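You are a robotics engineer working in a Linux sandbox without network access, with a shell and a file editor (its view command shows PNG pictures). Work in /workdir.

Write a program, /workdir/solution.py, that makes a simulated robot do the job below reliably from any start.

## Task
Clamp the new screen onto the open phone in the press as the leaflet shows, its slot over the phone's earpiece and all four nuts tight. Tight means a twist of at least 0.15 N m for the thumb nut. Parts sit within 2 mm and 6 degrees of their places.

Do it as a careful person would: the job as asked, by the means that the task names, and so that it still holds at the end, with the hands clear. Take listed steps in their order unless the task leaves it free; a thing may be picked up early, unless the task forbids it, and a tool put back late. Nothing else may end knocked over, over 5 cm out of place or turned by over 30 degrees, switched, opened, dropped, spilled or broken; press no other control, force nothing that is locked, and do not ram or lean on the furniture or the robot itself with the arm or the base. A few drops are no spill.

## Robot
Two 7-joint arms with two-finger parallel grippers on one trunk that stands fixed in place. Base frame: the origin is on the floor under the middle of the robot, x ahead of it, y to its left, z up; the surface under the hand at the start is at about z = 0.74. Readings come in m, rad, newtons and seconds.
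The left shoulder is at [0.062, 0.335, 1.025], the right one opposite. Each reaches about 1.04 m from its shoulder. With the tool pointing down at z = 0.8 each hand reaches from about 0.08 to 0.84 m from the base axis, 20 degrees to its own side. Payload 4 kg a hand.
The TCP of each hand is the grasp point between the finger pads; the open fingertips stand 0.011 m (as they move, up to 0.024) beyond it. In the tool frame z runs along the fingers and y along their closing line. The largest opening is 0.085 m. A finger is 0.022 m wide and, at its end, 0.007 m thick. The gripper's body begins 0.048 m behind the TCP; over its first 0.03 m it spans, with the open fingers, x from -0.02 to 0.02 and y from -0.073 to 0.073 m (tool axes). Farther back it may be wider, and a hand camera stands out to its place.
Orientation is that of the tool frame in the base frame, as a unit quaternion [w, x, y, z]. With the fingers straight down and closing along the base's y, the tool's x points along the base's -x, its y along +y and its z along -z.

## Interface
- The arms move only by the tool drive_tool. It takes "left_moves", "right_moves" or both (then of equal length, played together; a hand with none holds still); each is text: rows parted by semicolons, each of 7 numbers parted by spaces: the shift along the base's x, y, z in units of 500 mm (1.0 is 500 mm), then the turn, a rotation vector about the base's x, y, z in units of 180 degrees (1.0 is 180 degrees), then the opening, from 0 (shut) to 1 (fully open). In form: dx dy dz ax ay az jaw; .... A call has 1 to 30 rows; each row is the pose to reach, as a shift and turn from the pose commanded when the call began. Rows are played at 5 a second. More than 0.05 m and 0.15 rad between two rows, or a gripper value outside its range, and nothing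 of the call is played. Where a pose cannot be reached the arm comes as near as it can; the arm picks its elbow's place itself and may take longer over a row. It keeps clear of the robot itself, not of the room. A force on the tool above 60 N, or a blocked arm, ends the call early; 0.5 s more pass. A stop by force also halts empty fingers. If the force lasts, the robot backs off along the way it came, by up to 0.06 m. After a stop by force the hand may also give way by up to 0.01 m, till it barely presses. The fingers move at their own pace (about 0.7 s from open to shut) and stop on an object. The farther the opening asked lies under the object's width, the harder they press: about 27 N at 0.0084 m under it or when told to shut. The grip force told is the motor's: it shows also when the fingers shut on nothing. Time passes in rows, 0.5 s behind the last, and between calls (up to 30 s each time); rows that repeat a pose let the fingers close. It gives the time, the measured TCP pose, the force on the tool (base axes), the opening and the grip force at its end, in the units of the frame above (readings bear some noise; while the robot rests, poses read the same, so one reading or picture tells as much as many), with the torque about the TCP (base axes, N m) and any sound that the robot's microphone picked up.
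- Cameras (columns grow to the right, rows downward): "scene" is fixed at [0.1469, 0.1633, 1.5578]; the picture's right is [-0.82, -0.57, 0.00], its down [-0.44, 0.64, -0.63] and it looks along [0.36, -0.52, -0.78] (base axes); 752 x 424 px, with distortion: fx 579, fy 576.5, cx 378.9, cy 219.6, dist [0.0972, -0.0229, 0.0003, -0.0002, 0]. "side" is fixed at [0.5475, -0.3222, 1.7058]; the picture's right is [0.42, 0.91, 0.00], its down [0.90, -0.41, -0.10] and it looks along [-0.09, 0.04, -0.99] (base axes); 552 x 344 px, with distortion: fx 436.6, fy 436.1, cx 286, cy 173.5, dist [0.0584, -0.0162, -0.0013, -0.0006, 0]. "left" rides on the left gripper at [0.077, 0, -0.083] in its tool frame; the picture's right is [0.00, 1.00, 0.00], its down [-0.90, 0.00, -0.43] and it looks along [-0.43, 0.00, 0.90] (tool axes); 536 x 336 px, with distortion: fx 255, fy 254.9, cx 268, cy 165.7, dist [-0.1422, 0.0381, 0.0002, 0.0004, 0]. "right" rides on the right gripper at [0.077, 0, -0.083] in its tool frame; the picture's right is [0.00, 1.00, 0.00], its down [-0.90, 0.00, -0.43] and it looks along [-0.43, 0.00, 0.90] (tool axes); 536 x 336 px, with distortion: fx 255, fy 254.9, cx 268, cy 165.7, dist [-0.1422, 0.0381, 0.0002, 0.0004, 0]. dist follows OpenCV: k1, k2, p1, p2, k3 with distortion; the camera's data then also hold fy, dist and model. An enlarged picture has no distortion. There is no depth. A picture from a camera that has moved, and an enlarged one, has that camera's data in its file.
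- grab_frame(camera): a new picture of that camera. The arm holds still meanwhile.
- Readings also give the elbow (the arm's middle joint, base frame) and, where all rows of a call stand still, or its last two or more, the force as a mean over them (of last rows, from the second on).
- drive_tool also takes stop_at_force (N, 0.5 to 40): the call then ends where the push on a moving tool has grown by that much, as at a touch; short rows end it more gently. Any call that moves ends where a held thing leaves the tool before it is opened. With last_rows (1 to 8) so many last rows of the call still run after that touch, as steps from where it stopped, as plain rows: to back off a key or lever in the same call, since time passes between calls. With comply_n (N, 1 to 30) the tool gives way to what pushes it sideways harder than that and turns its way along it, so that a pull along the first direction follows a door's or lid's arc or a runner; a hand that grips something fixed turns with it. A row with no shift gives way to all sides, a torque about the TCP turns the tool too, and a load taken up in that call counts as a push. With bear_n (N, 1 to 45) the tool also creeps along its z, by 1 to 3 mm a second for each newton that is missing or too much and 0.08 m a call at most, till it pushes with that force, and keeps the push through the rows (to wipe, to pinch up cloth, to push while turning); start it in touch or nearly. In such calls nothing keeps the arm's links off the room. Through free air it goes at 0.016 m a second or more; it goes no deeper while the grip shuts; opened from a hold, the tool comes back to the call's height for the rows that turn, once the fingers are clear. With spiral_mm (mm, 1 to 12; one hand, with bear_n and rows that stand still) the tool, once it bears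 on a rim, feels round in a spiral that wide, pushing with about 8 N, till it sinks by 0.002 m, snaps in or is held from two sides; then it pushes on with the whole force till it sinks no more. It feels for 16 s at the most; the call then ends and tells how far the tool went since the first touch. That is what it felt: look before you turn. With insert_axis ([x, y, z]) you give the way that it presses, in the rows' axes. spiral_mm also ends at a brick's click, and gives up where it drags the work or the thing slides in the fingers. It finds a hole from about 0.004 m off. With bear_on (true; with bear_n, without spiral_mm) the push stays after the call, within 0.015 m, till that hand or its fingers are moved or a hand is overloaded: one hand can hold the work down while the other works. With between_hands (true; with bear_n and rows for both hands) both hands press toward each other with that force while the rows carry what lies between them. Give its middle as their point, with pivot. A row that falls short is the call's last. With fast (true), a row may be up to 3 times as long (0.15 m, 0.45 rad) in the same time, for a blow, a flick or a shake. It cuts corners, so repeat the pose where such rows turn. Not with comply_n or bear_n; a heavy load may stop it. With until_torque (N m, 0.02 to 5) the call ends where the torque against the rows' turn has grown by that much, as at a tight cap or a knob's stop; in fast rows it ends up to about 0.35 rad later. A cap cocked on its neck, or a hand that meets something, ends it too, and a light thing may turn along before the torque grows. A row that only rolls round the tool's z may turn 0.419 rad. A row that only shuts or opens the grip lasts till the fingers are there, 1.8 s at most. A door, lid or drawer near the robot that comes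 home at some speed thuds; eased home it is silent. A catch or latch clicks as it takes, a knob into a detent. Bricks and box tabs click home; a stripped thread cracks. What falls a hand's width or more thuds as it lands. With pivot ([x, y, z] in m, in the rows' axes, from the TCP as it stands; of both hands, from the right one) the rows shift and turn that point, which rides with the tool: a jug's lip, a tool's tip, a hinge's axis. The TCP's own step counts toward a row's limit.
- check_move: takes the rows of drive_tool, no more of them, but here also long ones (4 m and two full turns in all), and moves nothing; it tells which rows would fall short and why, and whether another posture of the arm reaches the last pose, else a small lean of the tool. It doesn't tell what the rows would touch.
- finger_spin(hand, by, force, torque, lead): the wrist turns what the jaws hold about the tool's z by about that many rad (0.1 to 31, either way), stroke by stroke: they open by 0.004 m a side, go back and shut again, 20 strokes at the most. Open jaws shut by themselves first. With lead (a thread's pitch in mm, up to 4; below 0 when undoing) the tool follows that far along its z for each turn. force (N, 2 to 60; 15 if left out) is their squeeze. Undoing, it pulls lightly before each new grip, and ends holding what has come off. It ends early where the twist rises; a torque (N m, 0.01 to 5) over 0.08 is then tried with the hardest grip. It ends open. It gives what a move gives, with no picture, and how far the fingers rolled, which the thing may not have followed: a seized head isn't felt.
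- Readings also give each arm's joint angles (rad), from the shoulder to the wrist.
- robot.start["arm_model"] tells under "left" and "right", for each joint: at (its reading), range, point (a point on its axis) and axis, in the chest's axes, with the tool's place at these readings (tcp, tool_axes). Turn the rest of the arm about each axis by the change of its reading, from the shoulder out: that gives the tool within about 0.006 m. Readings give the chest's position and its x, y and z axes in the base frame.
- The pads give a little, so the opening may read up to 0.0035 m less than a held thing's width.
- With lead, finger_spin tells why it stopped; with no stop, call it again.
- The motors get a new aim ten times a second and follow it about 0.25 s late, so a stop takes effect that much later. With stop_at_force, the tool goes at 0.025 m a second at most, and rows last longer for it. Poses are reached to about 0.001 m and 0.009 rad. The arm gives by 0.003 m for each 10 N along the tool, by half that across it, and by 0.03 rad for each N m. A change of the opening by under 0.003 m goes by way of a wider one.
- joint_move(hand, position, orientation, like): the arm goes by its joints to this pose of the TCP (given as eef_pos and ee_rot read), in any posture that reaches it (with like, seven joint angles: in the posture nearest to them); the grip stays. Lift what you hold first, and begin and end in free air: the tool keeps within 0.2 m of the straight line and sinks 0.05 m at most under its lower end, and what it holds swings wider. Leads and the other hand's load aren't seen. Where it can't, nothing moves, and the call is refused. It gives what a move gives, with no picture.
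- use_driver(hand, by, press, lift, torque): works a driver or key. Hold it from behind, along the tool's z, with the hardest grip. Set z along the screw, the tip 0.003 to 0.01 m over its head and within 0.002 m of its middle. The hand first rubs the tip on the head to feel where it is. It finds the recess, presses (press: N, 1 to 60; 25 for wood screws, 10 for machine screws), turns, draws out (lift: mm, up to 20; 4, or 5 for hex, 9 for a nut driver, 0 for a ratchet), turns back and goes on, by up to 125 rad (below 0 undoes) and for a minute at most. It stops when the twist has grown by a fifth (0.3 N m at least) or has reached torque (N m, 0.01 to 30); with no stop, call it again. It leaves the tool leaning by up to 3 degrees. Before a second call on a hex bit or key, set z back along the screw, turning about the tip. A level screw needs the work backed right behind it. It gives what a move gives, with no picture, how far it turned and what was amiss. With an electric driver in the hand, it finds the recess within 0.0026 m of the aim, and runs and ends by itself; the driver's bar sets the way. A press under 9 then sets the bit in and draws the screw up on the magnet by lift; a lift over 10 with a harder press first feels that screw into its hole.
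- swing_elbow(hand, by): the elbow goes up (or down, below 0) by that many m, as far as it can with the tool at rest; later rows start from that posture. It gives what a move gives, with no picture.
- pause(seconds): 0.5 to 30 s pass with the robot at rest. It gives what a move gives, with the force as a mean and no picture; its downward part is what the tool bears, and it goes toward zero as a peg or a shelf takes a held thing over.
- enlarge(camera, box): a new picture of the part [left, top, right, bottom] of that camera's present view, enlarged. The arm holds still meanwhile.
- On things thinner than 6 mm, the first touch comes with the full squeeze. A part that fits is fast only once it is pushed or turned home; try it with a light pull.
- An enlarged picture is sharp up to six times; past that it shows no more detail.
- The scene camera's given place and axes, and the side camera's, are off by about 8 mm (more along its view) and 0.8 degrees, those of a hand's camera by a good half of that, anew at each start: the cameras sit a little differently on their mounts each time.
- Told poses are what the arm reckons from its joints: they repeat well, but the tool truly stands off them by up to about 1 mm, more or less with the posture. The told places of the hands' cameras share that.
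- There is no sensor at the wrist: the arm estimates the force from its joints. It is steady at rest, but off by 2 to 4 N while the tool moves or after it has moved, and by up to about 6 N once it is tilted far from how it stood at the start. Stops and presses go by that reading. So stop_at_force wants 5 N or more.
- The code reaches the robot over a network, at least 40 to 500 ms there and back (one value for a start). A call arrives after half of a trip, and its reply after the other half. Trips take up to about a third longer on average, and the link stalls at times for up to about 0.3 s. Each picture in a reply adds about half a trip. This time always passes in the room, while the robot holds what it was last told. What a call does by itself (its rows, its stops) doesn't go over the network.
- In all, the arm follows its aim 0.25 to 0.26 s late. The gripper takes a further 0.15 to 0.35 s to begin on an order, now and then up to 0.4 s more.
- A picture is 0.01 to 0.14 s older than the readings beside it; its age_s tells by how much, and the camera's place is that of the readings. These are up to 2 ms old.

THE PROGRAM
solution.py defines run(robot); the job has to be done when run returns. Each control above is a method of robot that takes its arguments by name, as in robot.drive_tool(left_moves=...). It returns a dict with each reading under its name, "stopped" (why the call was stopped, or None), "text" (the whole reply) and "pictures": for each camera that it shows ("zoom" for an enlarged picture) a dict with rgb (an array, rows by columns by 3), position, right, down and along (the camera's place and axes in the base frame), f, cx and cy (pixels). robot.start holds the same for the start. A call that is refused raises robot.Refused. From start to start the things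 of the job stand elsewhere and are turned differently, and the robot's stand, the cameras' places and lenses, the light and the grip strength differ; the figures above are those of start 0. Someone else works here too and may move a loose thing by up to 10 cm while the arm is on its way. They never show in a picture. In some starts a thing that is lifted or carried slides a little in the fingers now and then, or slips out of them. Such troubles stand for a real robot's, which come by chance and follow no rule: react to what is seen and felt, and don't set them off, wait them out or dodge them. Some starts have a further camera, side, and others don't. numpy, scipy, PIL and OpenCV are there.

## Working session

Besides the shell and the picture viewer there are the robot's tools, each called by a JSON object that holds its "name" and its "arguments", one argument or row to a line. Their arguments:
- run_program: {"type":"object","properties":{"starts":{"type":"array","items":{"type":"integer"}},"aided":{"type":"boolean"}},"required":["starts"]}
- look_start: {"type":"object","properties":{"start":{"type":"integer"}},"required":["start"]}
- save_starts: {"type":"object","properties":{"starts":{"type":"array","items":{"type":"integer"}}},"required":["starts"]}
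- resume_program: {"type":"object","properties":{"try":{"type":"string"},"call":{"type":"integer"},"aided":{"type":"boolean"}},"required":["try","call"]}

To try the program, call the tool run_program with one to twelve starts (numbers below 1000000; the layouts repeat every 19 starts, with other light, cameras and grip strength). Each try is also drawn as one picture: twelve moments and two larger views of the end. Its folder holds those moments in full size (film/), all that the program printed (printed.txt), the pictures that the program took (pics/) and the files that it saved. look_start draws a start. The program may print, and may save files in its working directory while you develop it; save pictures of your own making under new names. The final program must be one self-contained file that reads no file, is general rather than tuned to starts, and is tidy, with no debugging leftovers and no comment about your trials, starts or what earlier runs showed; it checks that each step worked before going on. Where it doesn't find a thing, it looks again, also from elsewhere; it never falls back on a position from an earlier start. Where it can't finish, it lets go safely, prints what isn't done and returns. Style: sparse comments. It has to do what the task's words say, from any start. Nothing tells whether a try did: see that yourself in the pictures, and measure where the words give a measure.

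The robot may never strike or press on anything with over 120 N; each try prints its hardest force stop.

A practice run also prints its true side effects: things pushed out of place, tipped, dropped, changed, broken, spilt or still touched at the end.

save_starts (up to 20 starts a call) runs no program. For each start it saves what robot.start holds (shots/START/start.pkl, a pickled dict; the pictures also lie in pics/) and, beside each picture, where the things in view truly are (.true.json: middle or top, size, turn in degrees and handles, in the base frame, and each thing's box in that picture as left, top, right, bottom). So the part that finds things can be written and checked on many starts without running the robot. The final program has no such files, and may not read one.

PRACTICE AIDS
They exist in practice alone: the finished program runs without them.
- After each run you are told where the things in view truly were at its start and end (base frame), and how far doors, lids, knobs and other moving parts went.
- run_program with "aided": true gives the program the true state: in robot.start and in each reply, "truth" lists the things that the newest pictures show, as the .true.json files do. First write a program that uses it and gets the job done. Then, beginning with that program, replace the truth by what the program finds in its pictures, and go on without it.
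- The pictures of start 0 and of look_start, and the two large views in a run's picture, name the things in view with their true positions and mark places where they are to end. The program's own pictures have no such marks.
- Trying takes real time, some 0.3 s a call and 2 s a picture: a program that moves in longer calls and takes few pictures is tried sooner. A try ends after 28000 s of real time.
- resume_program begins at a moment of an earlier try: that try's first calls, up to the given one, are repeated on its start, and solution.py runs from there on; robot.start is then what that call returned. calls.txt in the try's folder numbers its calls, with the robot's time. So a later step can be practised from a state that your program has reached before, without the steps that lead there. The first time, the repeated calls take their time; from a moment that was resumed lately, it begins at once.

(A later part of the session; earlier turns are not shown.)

```bash
cd /workdir && cat src/h_job.py
```

```text
PHONE_LEVEL, SCREEN_LEVEL, RIM_LEVEL, BAR_LEVEL, NUT_LEVEL = np.array([4, 11, 12.6, 13.1, 31]) * MM
GAZES = [(0.0, -0.04), (0.0, 0.16), (-0.12, 0.16), (-0.12, -0.04),
         (-0.06, -0.12), (-0.17, 0.06), (-0.06, 0.28), (0.04, 0.06), (-0.06, 0.06)]
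SPOTS = [(x, y) for x in (-0.16, -0.12, -0.07, -0.02, 0.03) for y in (0, 0.05, 0.11, 0.15, 0.19, 0.22)
         if x < -0.1 or y > 0.1]
SLIDES = list(itertools.product((0, 0.13, -0.13, 0.28, -0.28), (0, 6), (0, 6, -6, 13, -13)))
SQUEEZE, PITCH, TWIST = 8.5 * MM, 1 * MM, 0.22


class Part:
    def __init__(self, kind, T, view=None, askew=False):
        self.kind, self.T, self.view, self.askew = kind, T, view, askew

    def distance(self, T):
        return np.linalg.norm((self.T - T)[:2, 3])

    def coincides(self, other, view):
        """Whether both lie at one place, or on one line of sight."""
        a, b = (apply(part.T, (0, 0, self.kind.face)) - view.T[:3, 3] for part in (self, other))
        return min(self.distance(other.T), np.linalg.norm(a * b[2] / a[2] - b)) < 0.8 * self.kind.width


def squared(kind, hold):
    """A part's pose in the tool frame once the pads have centred it and turned it flush."""
    across = np.array([0, np.sign(hold[1, 1]) if kind.period else 1, 0])
    up = unit(hold[:3, 2] * (1, 0, 1))
    T = pose(hold[:3, 3] * (1, 0, 1))
    T[:3, :3] = np.c_[np.cross(across, up), across, up]
    return T


def mismatch(kind, T, goal):
    """How far a corner of a part at T lies sideways from where it would at the goal."""
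    return np.abs(kind.corners(inv(goal) @ T) - kind.corners(np.eye(4)))[:, :2].max()


class Job:
    def __init__(self, arm, bench):
        self.arm, self.bench = arm, bench
        self.loose, self.fitted, self.missed = [], [], []
        self.held = self.hold = None

    def wanted(self, kind):
        return kind.count - sum(part.kind is kind for part in self.fitted)

    def known(self, kind):
        return [part for part in self.loose if part.kind.name == kind.name]

    def misses(self, part):
        """How often a part of this kind was fetched from there in vain."""
        return sum(other.kind.name == part.kind.name and part.distance(other.T) < 0.012 for other in self.missed)

    def lacks(self, kind):
        return sum(self.misses(part) < 3 for part in self.known(kind)) < self.wanted(kind)

    def notice(self, view, middle=(-0.08, 0.08), span=(0.22, 0.33), strays=()):
        """Updates the loose parts from a view, keeping what it doesn't show. Strays may lie at any height."""
        plate = self.bench.frame[2, 3]
        for kind in filter(self.wanted, PARTS):
            guesses = [(part.kind, part.T, True) for part in self.known(kind)]
            layers = [(kind, level) for level in ((-0.012, 0.0, 0.013, 0.025) if kind in strays else (kind.rest,))]
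            for form, level in layers + [(ON_EDGE, ON_EDGE.rest)] * (kind is NUT and kind in strays):
                chart = Map(view, raised(self.bench.frame, level + form.face), np.subtract(middle, span),
                            np.add(middle, span), 1.5 * MM)
                guesses += [(form, T, False) for score, T in match(chart, form, kind.count + 2) if score > 0.35]
            rated = [(*recognise(view, form, T, plate, expected), form) for form, T, expected in guesses]
            seen = [Part(form, T, view) for sure, T, form in sorted(rated, key=lambda found: -found[0])
                    if sure > 0.42 and self.bench.clearance(T[:3, 3]) > -0.01]
            fitted, kept = [part for part in self.fitted if part.kind is kind], []
            for part in seen + self.known(kind):
                if not any(part.coincides(other, view) for other in fitted + kept):
                    kept.append(part)
            if len(kept) > self.wanted(kind):
                kept = [p for p in kept if p in seen or not view.sees(view.project(kind.corners(p.T))).all()]
            self.loose = [part for part in self.loose if part.kind.name != kind.name] + kept
            log("  notice", kind.name, len(kept), sorted([round(float(r[0]), 2) for r in rated if r[0]])[::-1][:6], *[("EDGE" if p.kind is ON_EDGE else "HUB" if p.kind is HUB_UP else "") + show(inv(self.bench.frame) @ p.T) for p in kept if p.view is view])

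    def search(self, kinds, near=None):
        """Looks from one place after another until all parts of these kinds are known."""
        points = [self.bench.at(x, y, 0)[:3, 3] for x, y in GAZES]
        self.rise(0.07)
        for turn, point in itertools.product((0, 0.7), ([] if near is None else [near]) + points):
            missing = list(filter(self.lacks, kinds))
            if not missing:
                break
            if gaze(self.arm, point, 0.29 - 0.1 * turn, yaw_of(self.bench.frame) + np.pi + turn):
                self.notice(self.arm.look(), strays=missing if turn or near is not None else ())

    def obstacles(self, but=None):
        tops = [apply(part.T, part.kind.tops) for part in self.loose + self.fitted if part is not but]
        return np.vstack([apply(self.bench.frame, PRESS.tops)] + tops)

    @property
    def ceiling(self):
        """The height over the plate at which things are carried."""
        return self.obstacles()[:, 2].max() - self.bench.frame[2, 3] + CARRY - STUD_TOP

    def rise(self, height=0.0):
        """Lifts the fingertips and their load to that height over the plate, and to the ceiling at least."""
        lack = self.bench.frame[2, 3] + max(height, self.ceiling) - self.arm.lowest
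        return lack < 0.001 or self.arm.go(raised(self.arm.aim, lack), 0.01)

    def hover(self, T):
        """Brings the hand over T at the ceiling's height."""
        hull = np.vstack([hand_hull(self.arm.opening), self.arm.load])
        over = raised(T, self.bench.frame[2, 3] + self.ceiling - apply(T, hull)[:, 2].min())
        self.rise()
        return self.arm.travel(self.arm.within_reach(over, over[:3, 3], FULL_REACH - 0.0005))

    def plan(self, part, place):
        return plan_grasp(self.arm, part.kind, part.T, self.obstacles(part), part.T if part.kind is ON_EDGE else place)

    def look_again(self, part):
        """The part as the hand's camera sees it now, or None if it is gone from there."""
        view = self.arm.look()
        self.notice(view, apply(inv(self.bench.frame), part.T[:3, 3])[:2], (0.17, 0.17))
        seen = [other for other in self.known(part.kind) if other.view is view]
        return min(seen, key=lambda other: other.distance(part.T), default=None)

    def forget(self, part):
        self.loose = [other for other in self.loose if other is not part]

    def approach(self, part, place):
        """Hovers over a part until it is seen to lie under the hand. Gives the part and its grasp, or None."""
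        arm = self.arm
        grasp = self.plan(part, place)
        for _ in range(4):
            self.rise()
            there = grasp and arm.set_jaw(grasp[2]) and arm.travel(raised(part.T @ grasp[1], HOVER))
            if not there:
                there = gaze(arm, part.T[:3, 3], 0.18, yaw_of(self.bench.frame) + np.pi)
            found = self.look_again(part) if there else None
            self.forget(part)
            if found is None:
                return None
            part, grasp = found, self.plan(found, place)
            log(" grasp", grasp and grasp[0], grasp and grasp[1], grasp and grasp[2])
            if grasp is None or grasp[0] > 3 and self.misses(part) == 2:
                self.make_room(part, place)
                return None
            change = inv(arm.aim) @ raised(part.T @ grasp[1], HOVER)
            if np.linalg.norm(change[:3, 3]) < 0.025 and np.linalg.norm(rotvec(change)) < 0.3:
                return part, grasp
        return None

    def make_room(self, part, place):
        """Pushes a part that can't be gripped where it lies."""
        arm = self.arm
        push = plan_push(arm, part.kind, part.T, self.obstacles(part), place)
        log(" push", push and push[0], push and inv(self.bench.frame) @ push[1], push and push[2])
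        if push is None:
            return
        _, start, shift = push
        arm.set_jaw(0.001)
        if arm.travel(raised(start, HOVER)) and arm.go(raised(start, 0.012), 0.005, stop_at_force=8):
            arm.settle(arm.aim)
            if not arm.feel_down(0.012, 7):
                arm.go(pose(shift) @ start, 0.002, stop_at_force=12)
                arm.go(pose(-0.003 * unit(shift)) @ arm.aim)
        self.forget(part)

    def inspect(self, part, grasp):
        """Lowers the open fingers to just above a part and looks. Gives the part as seen from there, or None."""
        arm, kind, (_, G, opening) = self.arm, part.kind, grasp
        target = part.T @ G
        above = kind.size[2] + 0.005 - apply(G, hand_hull(kind.width)[:4])[:, 2].min()
        arm.jaw = opening
        if not (arm.go(raised(target, HOVER)) and arm.go(raised(target, above), 0.005, stop_at_force=10)):
            return None
        view = arm.look(kind.corners(part.T, 0.008))
        self.forget(part)
        if kind in DISC:
            agree, kind, T = identify_nut(view, apply(part.T, DISC[kind] * UP))
        else:
            T, agree = refit(kind, view, part.T, (3, 3, 2, 1, 1, 3))
        log(" low look", agree, T is not None and inv(self.bench.frame) @ T, "EDGE" if kind is ON_EDGE else "HUB" if kind is HUB_UP else "")
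        keep(view, kind or NUT, T if kind else part.T)
        if agree < 0.5:
            return None
        seen = Part(kind, levelled(kind, T), view, kind in DISC and tilt_of(T) > 0.12)
        if not kind.period:
            seen.T = flat(*seen.T[:3, 3], yaw_of(part.T))
        return seen

    def pick(self, part, grasp):
        """Takes the part under the fingers and lifts it. True if it is then seen to sit square in the hand."""
        arm, kind, (_, G, opening) = self.arm, part.kind, grasp
        above = kind.size[2] + 0.003 - apply(G, hand_hull(kind.width)[:4])[:, 2].min()
        arm.settle(raised(part.T @ G, above), 0.02)
        if arm.feel_down(above, 7):
            log(" touched", arm.tips - part.T[2, 3])
            if arm.tips > part.T[2, 3] + max(0.75 * kind.size[2] - 0.001, 0.001):
                return False
            arm.go(raised(arm.aim, fingertip(kind.width) - fingertip(opening) + 0.0003))
        arm.set_jaw(kind.width - SQUEEZE, 2)
        log(" closed", arm.opening, arm.read("grasp_force"), inv(arm.tool) @ part.T)
        self.held, self.hold = part, squared(kind, inv(arm.tool) @ part.T)
        if abs(arm.opening - kind.width + 0.001) > 0.0035 or not (self.see_hold(search=False) or kind in DISC):
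            self.let_go(opening)
            return False
        arm.load = kind.corners(self.hold)
        start, height = arm.aim, max(0.012, self.bench.frame[2, 3] + self.ceiling - arm.lowest)
        arm.drive([raised(start, up) for up in np.r_[np.arange(0.002, 0.011, 0.002), np.linspace(0.01, height, 8)[1:]]])
        return not part.askew and self.see_hold()

    def tip(self, nut):
        """Swings a fallen nut a quarter turn toward upright. False if there is no room for that where it lies."""
        arm = self.arm
        plan = plan_tip(arm, nut.kind, nut.T, self.obstacles())
        log(" tip", plan and inv(self.bench.frame) @ plan[0][0], plan and inv(self.bench.frame) @ plan[0][-1])
        if plan is None:
            return False
        poses, after = plan
        self.rise(0.055)
        arm.set_jaw(NUT.width + 0.008)
        if arm.travel(raised(poses[0], HOVER)) and arm.go(raised(poses[0], 0.006), 0.005, stop_at_force=10):
            arm.settle(arm.aim)
            if arm.feel_down(0.006, 7):
                arm.go(raised(arm.aim, 0.001))
            arm.set_jaw(NUT.width - SQUEEZE, 2)
            log(" tip grip", arm.opening, arm.read("grasp_force"), inv(poses[0]) @ arm.tool)
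            if arm.drive([raised(arm.aim, 0.004), raised(arm.aim, 0.008)] + poses[1:]):
                arm.feel_down(0.021 - DISC[NUT], 6)
                arm.go(raised(arm.aim, 0.0003))
                nut = Part(ON_EDGE if nut.kind is HUB_UP else NUT, after)
            log(" tip end", arm.reply["stopped"], arm.opening, inv(poses[-1]) @ arm.tool, arm.read("joint angles"))
            arm.set_jaw(NUT.width + 0.008, 2)
        self.loose.append(nut)
        return True

    def let_go(self, opening=None):
        self.arm.set_jaw(opening or self.held.kind.width + 0.007, 2)
        self.held, self.arm.load = None, np.zeros((0, 3))

    def see_hold(self, view=None, search=True):
        """Finds the held part in the hand anew. False if it is gone or isn't seen."""
        arm, kind = self.arm, self.held.kind
        if not arm.grips:
            log(" lost")
            return False
        view = view or arm.look(kind.corners(arm.tool @ self.hold, 0.012))
        best = 0.0, None
        for tip, drop, slide in SLIDES if search else SLIDES[:1]:
            guess = view.tool @ self.hold @ pose((slide * MM, 0, -drop * MM), (0, tip, 0))
            best = max(best, refit(kind, view, guess, (4, 1, 1.5, 0.5, 2, 1.5))[::-1], key=lambda found: found[0])
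            if best[0] > 0.7:
                break
        log(" hold", best[0], best[0] and inv(view.tool) @ best[1], best[0] and inv(view.tool @ self.hold) @ best[1])
        keep(view, kind, best[1] if best[0] else view.tool @ self.hold)
        if best[0] > 0.45:
            self.hold = inv(view.tool) @ best[1]
            arm.load = kind.corners(self.hold)
        return best[0] > 0.45

    def free_spot(self):
        """A place on the mat for the nut in the hand, with room to turn it over if it needs that; or None."""
        arm, kind, obstacles = self.arm, self.held.kind, self.obstacles()
        grip, spots = inv(self.hold), [self.bench.at(x, y, kind.rest) for x, y in SPOTS]
        spots = [T for T in spots if np.linalg.norm(obstacles[:, :2] - T[:2, 3], axis=1).min() > 0.032]
        for spot in sorted(spots, key=lambda T: (self.misses(Part(kind, T)), abs(arm.stretch(T @ DOWN) - 0.5))):
            for T in sorted(turns(NUT, spot), key=lambda T: strain(arm, T @ grip))[:12 if kind is ON_EDGE else 2]:
                if feasible(arm, T @ grip, arm.opening) and (kind is NUT or plan_tip(arm, kind, T, obstacles)):
                    return T
        return None

    def put_back(self):
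        """Sets down what the hand holds: a nut on a free spot, anything else where it was taken from."""
        arm, part = self.arm, self.held
        if arm.grips:
            spot = self.free_spot() if part.kind in DISC else None
            log(" spot", spot is not None and inv(self.bench.frame) @ spot)
            part = Part(part.kind, part.T if spot is None else spot)
            level = part.T @ inv(self.hold)
            if not (feasible(arm, level, arm.opening) and self.hover(level)) and arm.grips:
                self.rise()
                arm.go(pose((part.T - arm.tool @ self.hold)[:3, 3] * (1, 1, 0)) @ arm.aim)
        if arm.grips:
            arm.feel_down(arm.lowest - TABLE + 0.004, 7, 0.003)
            self.loose.append(part)
        self.let_go()

    def put(self, place, entry, floor):
        """Brings the held part to its place and lets go once it is down there.

        It may meet something from the height entry on, and the fingertips come to rest at the height floor.
        """
        arm, bench, kind = self.arm, self.bench, self.held.kind
        place = best_turn(arm, kind, self.hold, place)
        if place is None or not self.hover(place @ inv(self.hold)) or not arm.grips:
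            return False
        view = arm.look(np.vstack([PRESS.corners(bench.frame), kind.corners(arm.tool @ self.hold)]))
        press, agree = fit(PRESS, [view], bench.frame, (1, 1, 0.05, 0.02, 0.02, 0.3), (1.5, 1, 0.6))
        log(" local press", agree, inv(bench.frame) @ press)
        if agree > 0.2 and kind is not SCREEN:
            place = press @ inv(bench.frame) @ place
        posts = apply(bench.frame, PRESS.tops[PRESS.tops[:, 2] > 0.001])
        over, fresh, tries = entry + 0.003 - bench.height(place), True, 0
        while tries < 5 and self.see_hold(view):
            target, view = place @ inv(self.hold), None
            cramped = kind is not NUT and finger_room(posts, target, kind.width, 0).min() < 0.003
            if cramped or tilt_of(inv(arm.aim) @ target) > 0.35:
                return False
            tries += 0.5
            if fresh or mismatch(kind, arm.tool @ self.hold, place) > (0.6 + 0.2 * tries) * MM:
                arm.go(raised(target, max(over, arm.aim[2, 3] - target[2, 3])))
                arm.go(raised(target, over), 0.005, stop_at_force=10)
                arm.settle(raised(target, over), kind.size[0] / 2)
                fresh = False
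                continue
            arm.feel_down(arm.aim[2, 3] - target[2, 3] + 0.003, 7)
            gap = min((arm.tool @ self.hold - place)[2, 3], arm.tips - bench.frame[2, 3] - floor)
            log(" down", arm.reply["stopped"] is not None, (arm.tool @ self.hold - place)[2, 3], arm.tips - bench.frame[2, 3], inv(place) @ arm.tool @ self.hold, arm.read("contact_force"))
            if gap < 1.6 * MM and arm.grips:
                if kind is SCREEN:
                    # The phone's rim deflects the fingertips while the screen still hangs above it.
                    arm.settle(raised(target, (arm.aim - target)[2, 3] + 0.0008), kind.size[0] / 2)
                    log(" recentred", inv(place) @ arm.tool @ self.hold)
                else:
                    arm.go(raised(arm.aim, 0.0002))
                self.let_go()
                return True
            arm.go(raised(arm.aim, target[2, 3] + over - arm.aim[2, 3]), 0.005)
            fresh = True
        return False

    def confirm(self, kind, place):
        """The part, if it is seen at its place; the screen may still ride on the phone's rim."""
        arm, slack = self.arm, (4 if kind is SCREEN else 1.5) * MM
        for turn in (None, 0.0, 1.2):
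            self.rise(0.055)
            if turn is None and np.linalg.norm((arm.tool - place)[:2, 3]) > 0.03:
                continue
            if turn is not None and not gaze(arm, place[:3, 3], 0.17, yaw_of(self.bench.frame) + np.pi + turn):
                continue
            view = arm.look(kind.corners(place, 0.01))
            T, agree = refit(kind, view, place, (2, 2, 1.5, 0.5, 1, 2))
            off = inv(place) @ T
            log(" seated", agree, off)
            keep(view, kind, T)
            if agree > 0.4 and (np.abs(off[:3, 3]) < (slack, slack, max(slack, 2 * MM))).all() and tilt_of(off) < 0.04:
                return Part(kind, T, view)
        return None

    def fetch(self, part, place):
        """One go at a part. True if it is then in the hand, fit to be put in its place."""
        part, grasp = self.approach(part, place) or (None, None)
        seen = part and self.inspect(part, grasp)
        if not seen or seen.kind in (HUB_UP, ON_EDGE) and self.tip(seen):
            return False
        if part.distance(seen.T) > 0.004 or (seen.kind is ON_EDGE) != (part.kind is ON_EDGE):
            self.loose.append(seen)
            return False
        return self.pick(seen, grasp) and seen.kind in PARTS

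    def install(self, kind, place, entry, floor=0.0):
        """Fetches a part of this kind and puts it in its place, as often as it takes."""
        last = None
        for _ in range(14):
            log("install", kind.name, self.arm.reply["t"])
            if last is not None or not self.known(kind):
                self.search([kind], last)
            if not self.known(kind):
                raise Trouble("the %s is nowhere to be seen" % kind.name)
            part = min(self.known(kind), key=lambda p: (self.misses(p) // 3, self.bench.height(p.T) < kind.rest + 0.008,
                                                        p.kind is kind, (self.plan(p, place) or [np.inf])[0]))
            placed = self.fetch(part, place) and self.put(place, entry, floor)
            let_go = placed or self.held is not None and not self.arm.grips
            last = self.arm.tool[:3, 3] * (1, 1, 0) + TABLE * UP if let_go else part.T[:3, 3]
            if not let_go:
                self.missed.append(part)
            if self.held is not None:
                self.put_back()
            part = let_go and self.confirm(kind, place)
            if part:
                self.fitted.append(part)
                return part
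            self.rise(0.055)
        raise Trouble("the %s could not be put in its place" % kind.name)

    def stand_over(self, x, y, height, yaw, opening):
        """Hovers over a point of the press, leaning only if it must. Gives the pose with the fingertips there."""
        T = self.bench.at(x, y, height + fingertip(opening), yaw) @ DOWN
        T = pose(T[:3, 3], rotvec(self.arm.within_reach(raised(T, 0.005), T[:3, 3], FULL_REACH - 0.001)))
        self.rise()
        self.arm.set_jaw(opening)
        if not (self.hover(T) or self.rise(0.09) and self.hover(T)):
            raise Trouble("the arm has no way to the press")
        return T

    def probe(self, x, y, expected, opening=0.012):
        """The height over the plate of what the fingertips feel at a point."""
        arm = self.arm
        T = self.stand_over(x, y, expected, np.pi, opening)
        if not arm.go(raised(T, 0.003), 0.005, stop_at_force=6) or arm.feel_down(0.01, 6, 0.8 * MM):
            return arm.tips - self.bench.frame[2, 3]
        return -np.inf

    def seat(self, screen, place):
        """Slides the screen with the fingertips until it is felt to lie down inside the phone's rim."""
        arm, top = self.arm, SCREEN_LEVEL + SCREEN.size[2]
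        for radius in (0, 1.5 * MM, 2.5 * MM, 1.5 * MM, 3 * MM, None):
            height = self.probe(0, 0, top + 0.001, 0.022)
            log(" screen top", height)
            if abs(height - top) < 0.55 * MM:
                return
            if radius is None or screen is None or not 0 < height - top < 0.004:
                break
            pressed, error = raised(arm.aim, -0.0025), (place - screen.T)[:3, 3] * (1, 1, 0)
            centred = flat(*pressed[:3, 3] + error, yaw_of(inv(screen.T) @ place)) @ pose(turn=rotvec(pressed))
            circles = [flat(radius * np.cos(a), radius * np.sin(a), 0) @ centred for a in np.linspace(0, 4 * np.pi, 20)]
            log(" drag", error, radius)
            arm.go(pressed, MM)
            arm.go(pose(unit(error) * MM) @ centred, MM, hold=2)
            if radius:
                arm.drive(circles + [centred] * 2)
            screen = self.confirm(SCREEN, place)
        raise Trouble("the screen won't lie down in the phone")

    def spin(self, stud, top, angle, **options):
        """Screws a nut down by an angle; its top is at that height. Gives how far it went if the twist stopped it."""
        arm = self.arm
        yaw = arm.heading(self.bench.at(*stud, 0)[:3, 3]) - yaw_of(self.bench.frame) + np.pi + 1.1
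        T = self.stand_over(*stud, top, yaw, NUT.width + 0.008)
        for _ in range(3):
            arm.settle(raised(T, 0.003))
            if not arm.feel_down(0.013, 8, 0.002) or arm.tips - self.bench.frame[2, 3] < top - 0.006:
                break
            arm.go(raised(arm.aim, 0.008))
        else:
            raise Trouble("the fingers won't go round a nut")
        arm.reply = arm.robot.finger_spin(hand=arm.side, by=float(angle), lead=PITCH / MM, **options)
        arm.aim, arm.jaw = arm.tool, arm.opening
        log(" spin", angle, options, arm.reply["stopped"], arm.reply["fingers rolled"], arm.tips - self.bench.frame[2, 3])
        return arm.reply["fingers rolled"] if "twist" in (arm.reply["stopped"] or "") else np.inf

    def run_down(self, stud, bar_top):
        """Screws a nut down till it almost meets the bar, which so stays level. Gives its top's height."""
        top = NUT_LEVEL + NUT.size[2]
        for turn in range(8):
            top = self.probe(*stud, top)
            log(" nut top", top, self.arm.reply["t"])
            gap = top - NUT.size[2] - bar_top
            if gap < 0.7 * MM or turn > 1 and top > NUT_LEVEL + NUT.size[2] - 0.5 * MM:
                break
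            advance = min(2.4 * PITCH, gap - 0.3 * MM)
            self.spin(stud, top, advance / PITCH * 2 * np.pi)
            top -= advance / 2
        return top

    def fasten(self, stud, bar_top):
        """Sets a nut on a stud and runs it down, anew if it doesn't take the thread. Gives its top's height."""
        for _ in range(3):
            nut = self.install(NUT, self.bench.at(*stud, NUT_LEVEL), STUD_TOP)
            top = self.run_down(stud, bar_top) if not QUICK else bar_top + NUT.size[2]
            if abs(top - NUT.size[2] - bar_top) < MM:
                nut.T = self.bench.at(*stud, top - NUT.size[2]) if not QUICK else nut.T
                return top
            if bar_top + NUT.size[2] < top < NUT_LEVEL + NUT.size[2] - MM:
                break
            self.fitted.remove(nut)
            self.loose.append(nut)
        raise Trouble("a nut won't run down its stud")

    def tighten(self, tops):
        """Goes round the nuts until each resists the twist, and again, since one nut shifts the others' load."""
        for repeat in range(3):
            rolls = {}
            for stud in list(tops) * 6:
                if rolls.get(stud, np.inf) == np.inf:
                    rolls[stud] = self.spin(stud, tops[stud], 2.5, torque=TWIST)
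            if max(rolls.values()) == np.inf:
                raise Trouble("a nut won't tighten")
            if repeat and max(rolls.values()) < 0.6:
                break

    def do(self, steps):
        """Works through the leaflet, striking each step off the list once it is checked."""
        bench = self.bench
        self.search(PARTS)
        self.install(PAD, bench.at(0, 0, 0), GUIDE_TOP)
        steps.pop(0)
        phone = self.install(PHONE, bench.at(0, 0, PHONE_LEVEL), GUIDE_TOP)
        steps.pop(0)
        place = flat(*phone.T[:2, 3], bench.frame[2, 3] + SCREEN_LEVEL, yaw_of(phone.T))
        self.seat(self.install(SCREEN, place, RIM_LEVEL + 0.0025, RIM_LEVEL), place)
        steps.pop(0)
        bar_tops = {}
        for x in (STUD_X, -STUD_X):
            self.install(BAR, bench.at(x, 0, BAR_LEVEL, np.pi / 2), STUD_TOP, BAR_LEVEL)
            bar_tops[x] = self.probe(x, 0, BAR_LEVEL + BAR.size[2])
            log("bar top", bar_tops[x])
            if abs(bar_tops[x] - BAR_LEVEL - BAR.size[2]) > 1.5 * MM:
                raise Trouble("a bar doesn't lie on the screen")
        steps.pop(0)
        x, y = max(itertools.product((STUD_X, -STUD_X), (STUD_Y, -STUD_Y)),
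                   key=lambda stud: self.arm.stretch(bench.at(*stud, 0) @ DOWN))
        tops = {stud: self.fasten(stud, bar_tops[stud[0]]) for stud in ((x, y), (-x, -y), (x, -y), (-x, y))}
        steps.pop(0)
        self.tighten(tops) if not QUICK else None
        steps.pop(0)

    def leave(self):
        """Sets down whatever the hand holds and takes it clear."""
        if self.held is not None:
            self.put_back()
        self.rise(0.08)
        gaze(self.arm, self.bench.at(-0.06, 0, 0)[:3, 3], 0.3, yaw_of(self.bench.frame) + np.pi)


def run(robot):
    steps = ["pad into the press", "phone onto the pad", "screen into the phone", "bars onto the studs",
             "nuts onto the studs", "nuts tightened"]
    job = None
    try:
        arms = [Arm(robot, side) for side in ("left", "right")]
        bench = Bench(find_press(robot, arms))
        arm, idle = sorted(arms, key=lambda a: np.linalg.norm(a.shoulder - bench.at(0, 0.02, 0)[:3, 3]))
        park(idle, arm, bench)
        arm.bench = bench
        job = Job(arm, bench)
        calibrate(arm, bench)
        job.do(steps)
    except (Trouble, robot.Refused) as trouble:
        log(_tb.format_exc())
        print("Stopped: %s." % trouble)
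    try:
        if job is not None:
            job.leave()
    except robot.Refused as refusal:
        print("The hand could not be taken clear: %s." % refusal)
    print("Not done: %s." % ", ".join(steps) if steps else "The screen is clamped.")
```

```bash
cd /workdir && ls runs/027_start99/ runs/027_start99/film runs/027_start99/pics | head -120; cat runs/027_start99/calls.txt | sed -n 85,125p | cut -c1-250; cat w/k.py w/pic.py
```

```text
runs/027_start99/:
calls.txt
film
film.png
kept.pkl
log.txt
pics
printed.txt
replies.txt
solution.py

runs/027_start99/film:
00_0s.png
01_28s.png
02_51s.png
03_73s.png
04_91s.png
05_111s.png
06_144s.png
07_178s.png
08_211s.png
09_249s.png
10_297s.png
11_342s.png

runs/027_start99/pics:
000_left.json
000_left.png
000_right.json
000_right.png
000_scene.json
000_scene.png
000_side.json
000_side.png
005_zoom.json
005_zoom.png
008_zoom.json
008_zoom.png
011_zoom.json
011_zoom.png
013_zoom.json
013_zoom.png
016_zoom.json
016_zoom.png
028_right.json
028_right.png
032_right.json
032_right.png
036_zoom.json
036_zoom.png
041_zoom.json
041_zoom.png
044_zoom.json
044_zoom.png
047_zoom.json
047_zoom.png
057_zoom.json
057_zoom.png
060_zoom.json
060_zoom.png
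066_zoom.json
066_zoom.png
070_zoom.json
070_zoom.png
074_zoom.json
074_zoom.png
080_zoom.json
080_zoom.png
084_right.json
084_right.png
088_zoom.json
088_zoom.png
093_zoom.json
093_zoom.png
095_zoom.json
095_zoom.png
098_zoom.json
098_zoom.png
107_zoom.json
107_zoom.png
113_zoom.json
113_zoom.png
116_right.json
116_right.png
120_zoom.json
120_zoom.png
124_zoom.json
124_zoom.png
126_zoom.json
126_zoom.png
129_zoom.json
129_zoom.png
135_zoom.json
135_zoom.png
145_zoom.json
145_zoom.png
155_zoom.json
155_zoom.png
165_zoom.json
165_zoom.png
175_zoom.json
175_zoom.png
185_zoom.json
185_zoom.png
85 194.7 s drive_tool
86 195.9 s drive_tool
87 197.9 s drive_tool
88 199.9 s drive_tool
89 200.5 s enlarge
90 202.9 s drive_tool
91 205.0 s joint_move
92 205.4 s grab_frame
93 208.0 s drive_tool
94 211.4 s drive_tool
95 212.0 s enlarge
96 213.6 s drive_tool
97 215.8 s drive_tool
98 218.2 s drive_tool
99 218.7 s enlarge
100 222.4 s drive_tool
101 222.8 s enlarge
102 225.0 s joint_move
103 225.5 s enlarge
104 226.9 s drive_tool
105 229.1 s drive_tool
106 230.3 s drive_tool
107 232.2 s drive_tool
108 234.0 s drive_tool
109 234.5 s enlarge
110 236.8 s drive_tool
111 238.2 s joint_move
112 240.3 s drive_tool
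113 243.7 s drive_tool
114 245.2 s drive_tool
115 247.3 s drive_tool
116 249.2 s drive_tool
117 249.7 s enlarge
118 251.3 s drive_tool
119 252.6 s joint_move
120 254.8 s drive_tool
121 258.0 s drive_tool
122 259.6 s drive_tool
123 261.4 s drive_tool
124 266.8 s drive_tool
125 268.8 s drive_tool
exec(open('/workdir/w/lib.py').read())
# usage: k.py run n1 n2 ... -> montage of kept views with overlay
ims=[]
cache={}
for a in sys.argv[1:]:
    run,ns=a.split(':'); ks=cache.setdefault(run,kept(run))
    for n in map(int,ns.split(',')):
        for m,k,T,v in ks:
            if m==n:
                im=overlay(v,k,T,k=1); cv2.putText(im,f'{run} {n}',(5,18),0,0.55,(255,255,255),2); ims.append(cv2.resize(im,(536,336)))
while len(ims)%3: ims.append(0*ims[0])
cv2.imwrite('/workdir/w/a.png',np.vstack([np.hstack(ims[i:i+3]) for i in range(0,len(ims),3)]))
import glob,os,json,cv2,numpy as np,re
def picfile(run,n):
    "picture taken by the n-th call of the program"
    calls=[l.split()[:2] for l in open(f'/workdir/runs/{run}/replies.txt') if re.match(r'\d+ \w+ \{',l)]
    k=[int(a) for a,b in calls if b in('grab_frame','enlarge')].index(n)
    return [f for f in sorted(glob.glob(f'/workdir/runs/{run}/pics/*.png'),key=lambda f:int(os.path.basename(f).split('_')[0])) if not os.path.basename(f).startswith('000')][k]
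if __name__=='__main__':
    import sys
    ims=[]
    for a in sys.argv[1:]:
        run,ns=a.split(':')
        for n in ns.split(','):
            im=cv2.resize(cv2.imread(picfile(run,int(n))),(536,336)); cv2.putText(im,f'{run} {n}',(5,18),0,0.55,(255,255,255),2); ims.append(im)
    while len(ims)%3: ims.append(0*ims[0])
    cv2.imwrite('/workdir/w/a.png',np.vstack([np.hstack(ims[i:i+3]) for i in range(0,len(ims),3)]))
```

```bash
cd /workdir && grep -nE '^(10[2-9]|11[0-3]) ' -A3 runs/027_start99/replies.txt | cut -c1-900; python3 w/pic.py 027_start99:99,101,103,109,117,126
```

```text
102:102 joint_move {'hand': 'right', 'position': [0.6693029015520514, -0.25536211271547077, 0.8192393592601165], 'orientation': [0.007390624784406898, 0.9999700194789627, -0.0003811617948571744, 0.002278930500299124], 'like': [0.26660978943256125, 0.934373886485723, 0.3, 1.1466446238801133, -0.2537665446953017, 1.0928089199289983, 0.03241002331085774]} | None | 
103:103 enlarge {'camera': 'right', 'box': [27, 27, 473, 307]} | None | 
104:104 drive_tool {} | None | 
105:105 drive_tool {'stop_at_force': 10} | None | 
106:106 drive_tool {} | stopped in row 1 (right hand): the held thing left the tool; the commanded pose is now the measured one | 
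107:107 drive_tool {} | None | 
108:108 drive_tool {} | None | 
109:109 enlarge {'camera': 'right', 'box': [72, 43, 427, 265]} | None | 
110:110 drive_tool {} | None | 
111:111 joint_move {'hand': 'right', 'position': [0.6695617216694975, -0.254731333055982, 0.8227735474056209], 'orientation': [-0.00034300056108798287, 0.9999997583278314, -0.0006040120610530217, -2.9399389412694698e-05], 'like': [0.2587169009958014, 0.9325253784677044, 0.3, 1.1376204724203192, -0.269120139199555, 1.1084567185697352, 0.04474722600840719]} | None | 
112:112 drive_tool {'stop_at_force': 6} | None | 
113:113 drive_tool {'stop_at_force': 6} | stopped in row 12 (right hand): the force on the tool changed by as much as was asked; the commanded pose now lies on the row's line, as far along as the tool got | 
114-114 drive_tool {} | None | 
115-115 drive_tool {} | None | 
116-116 drive_tool {} | None | 
```

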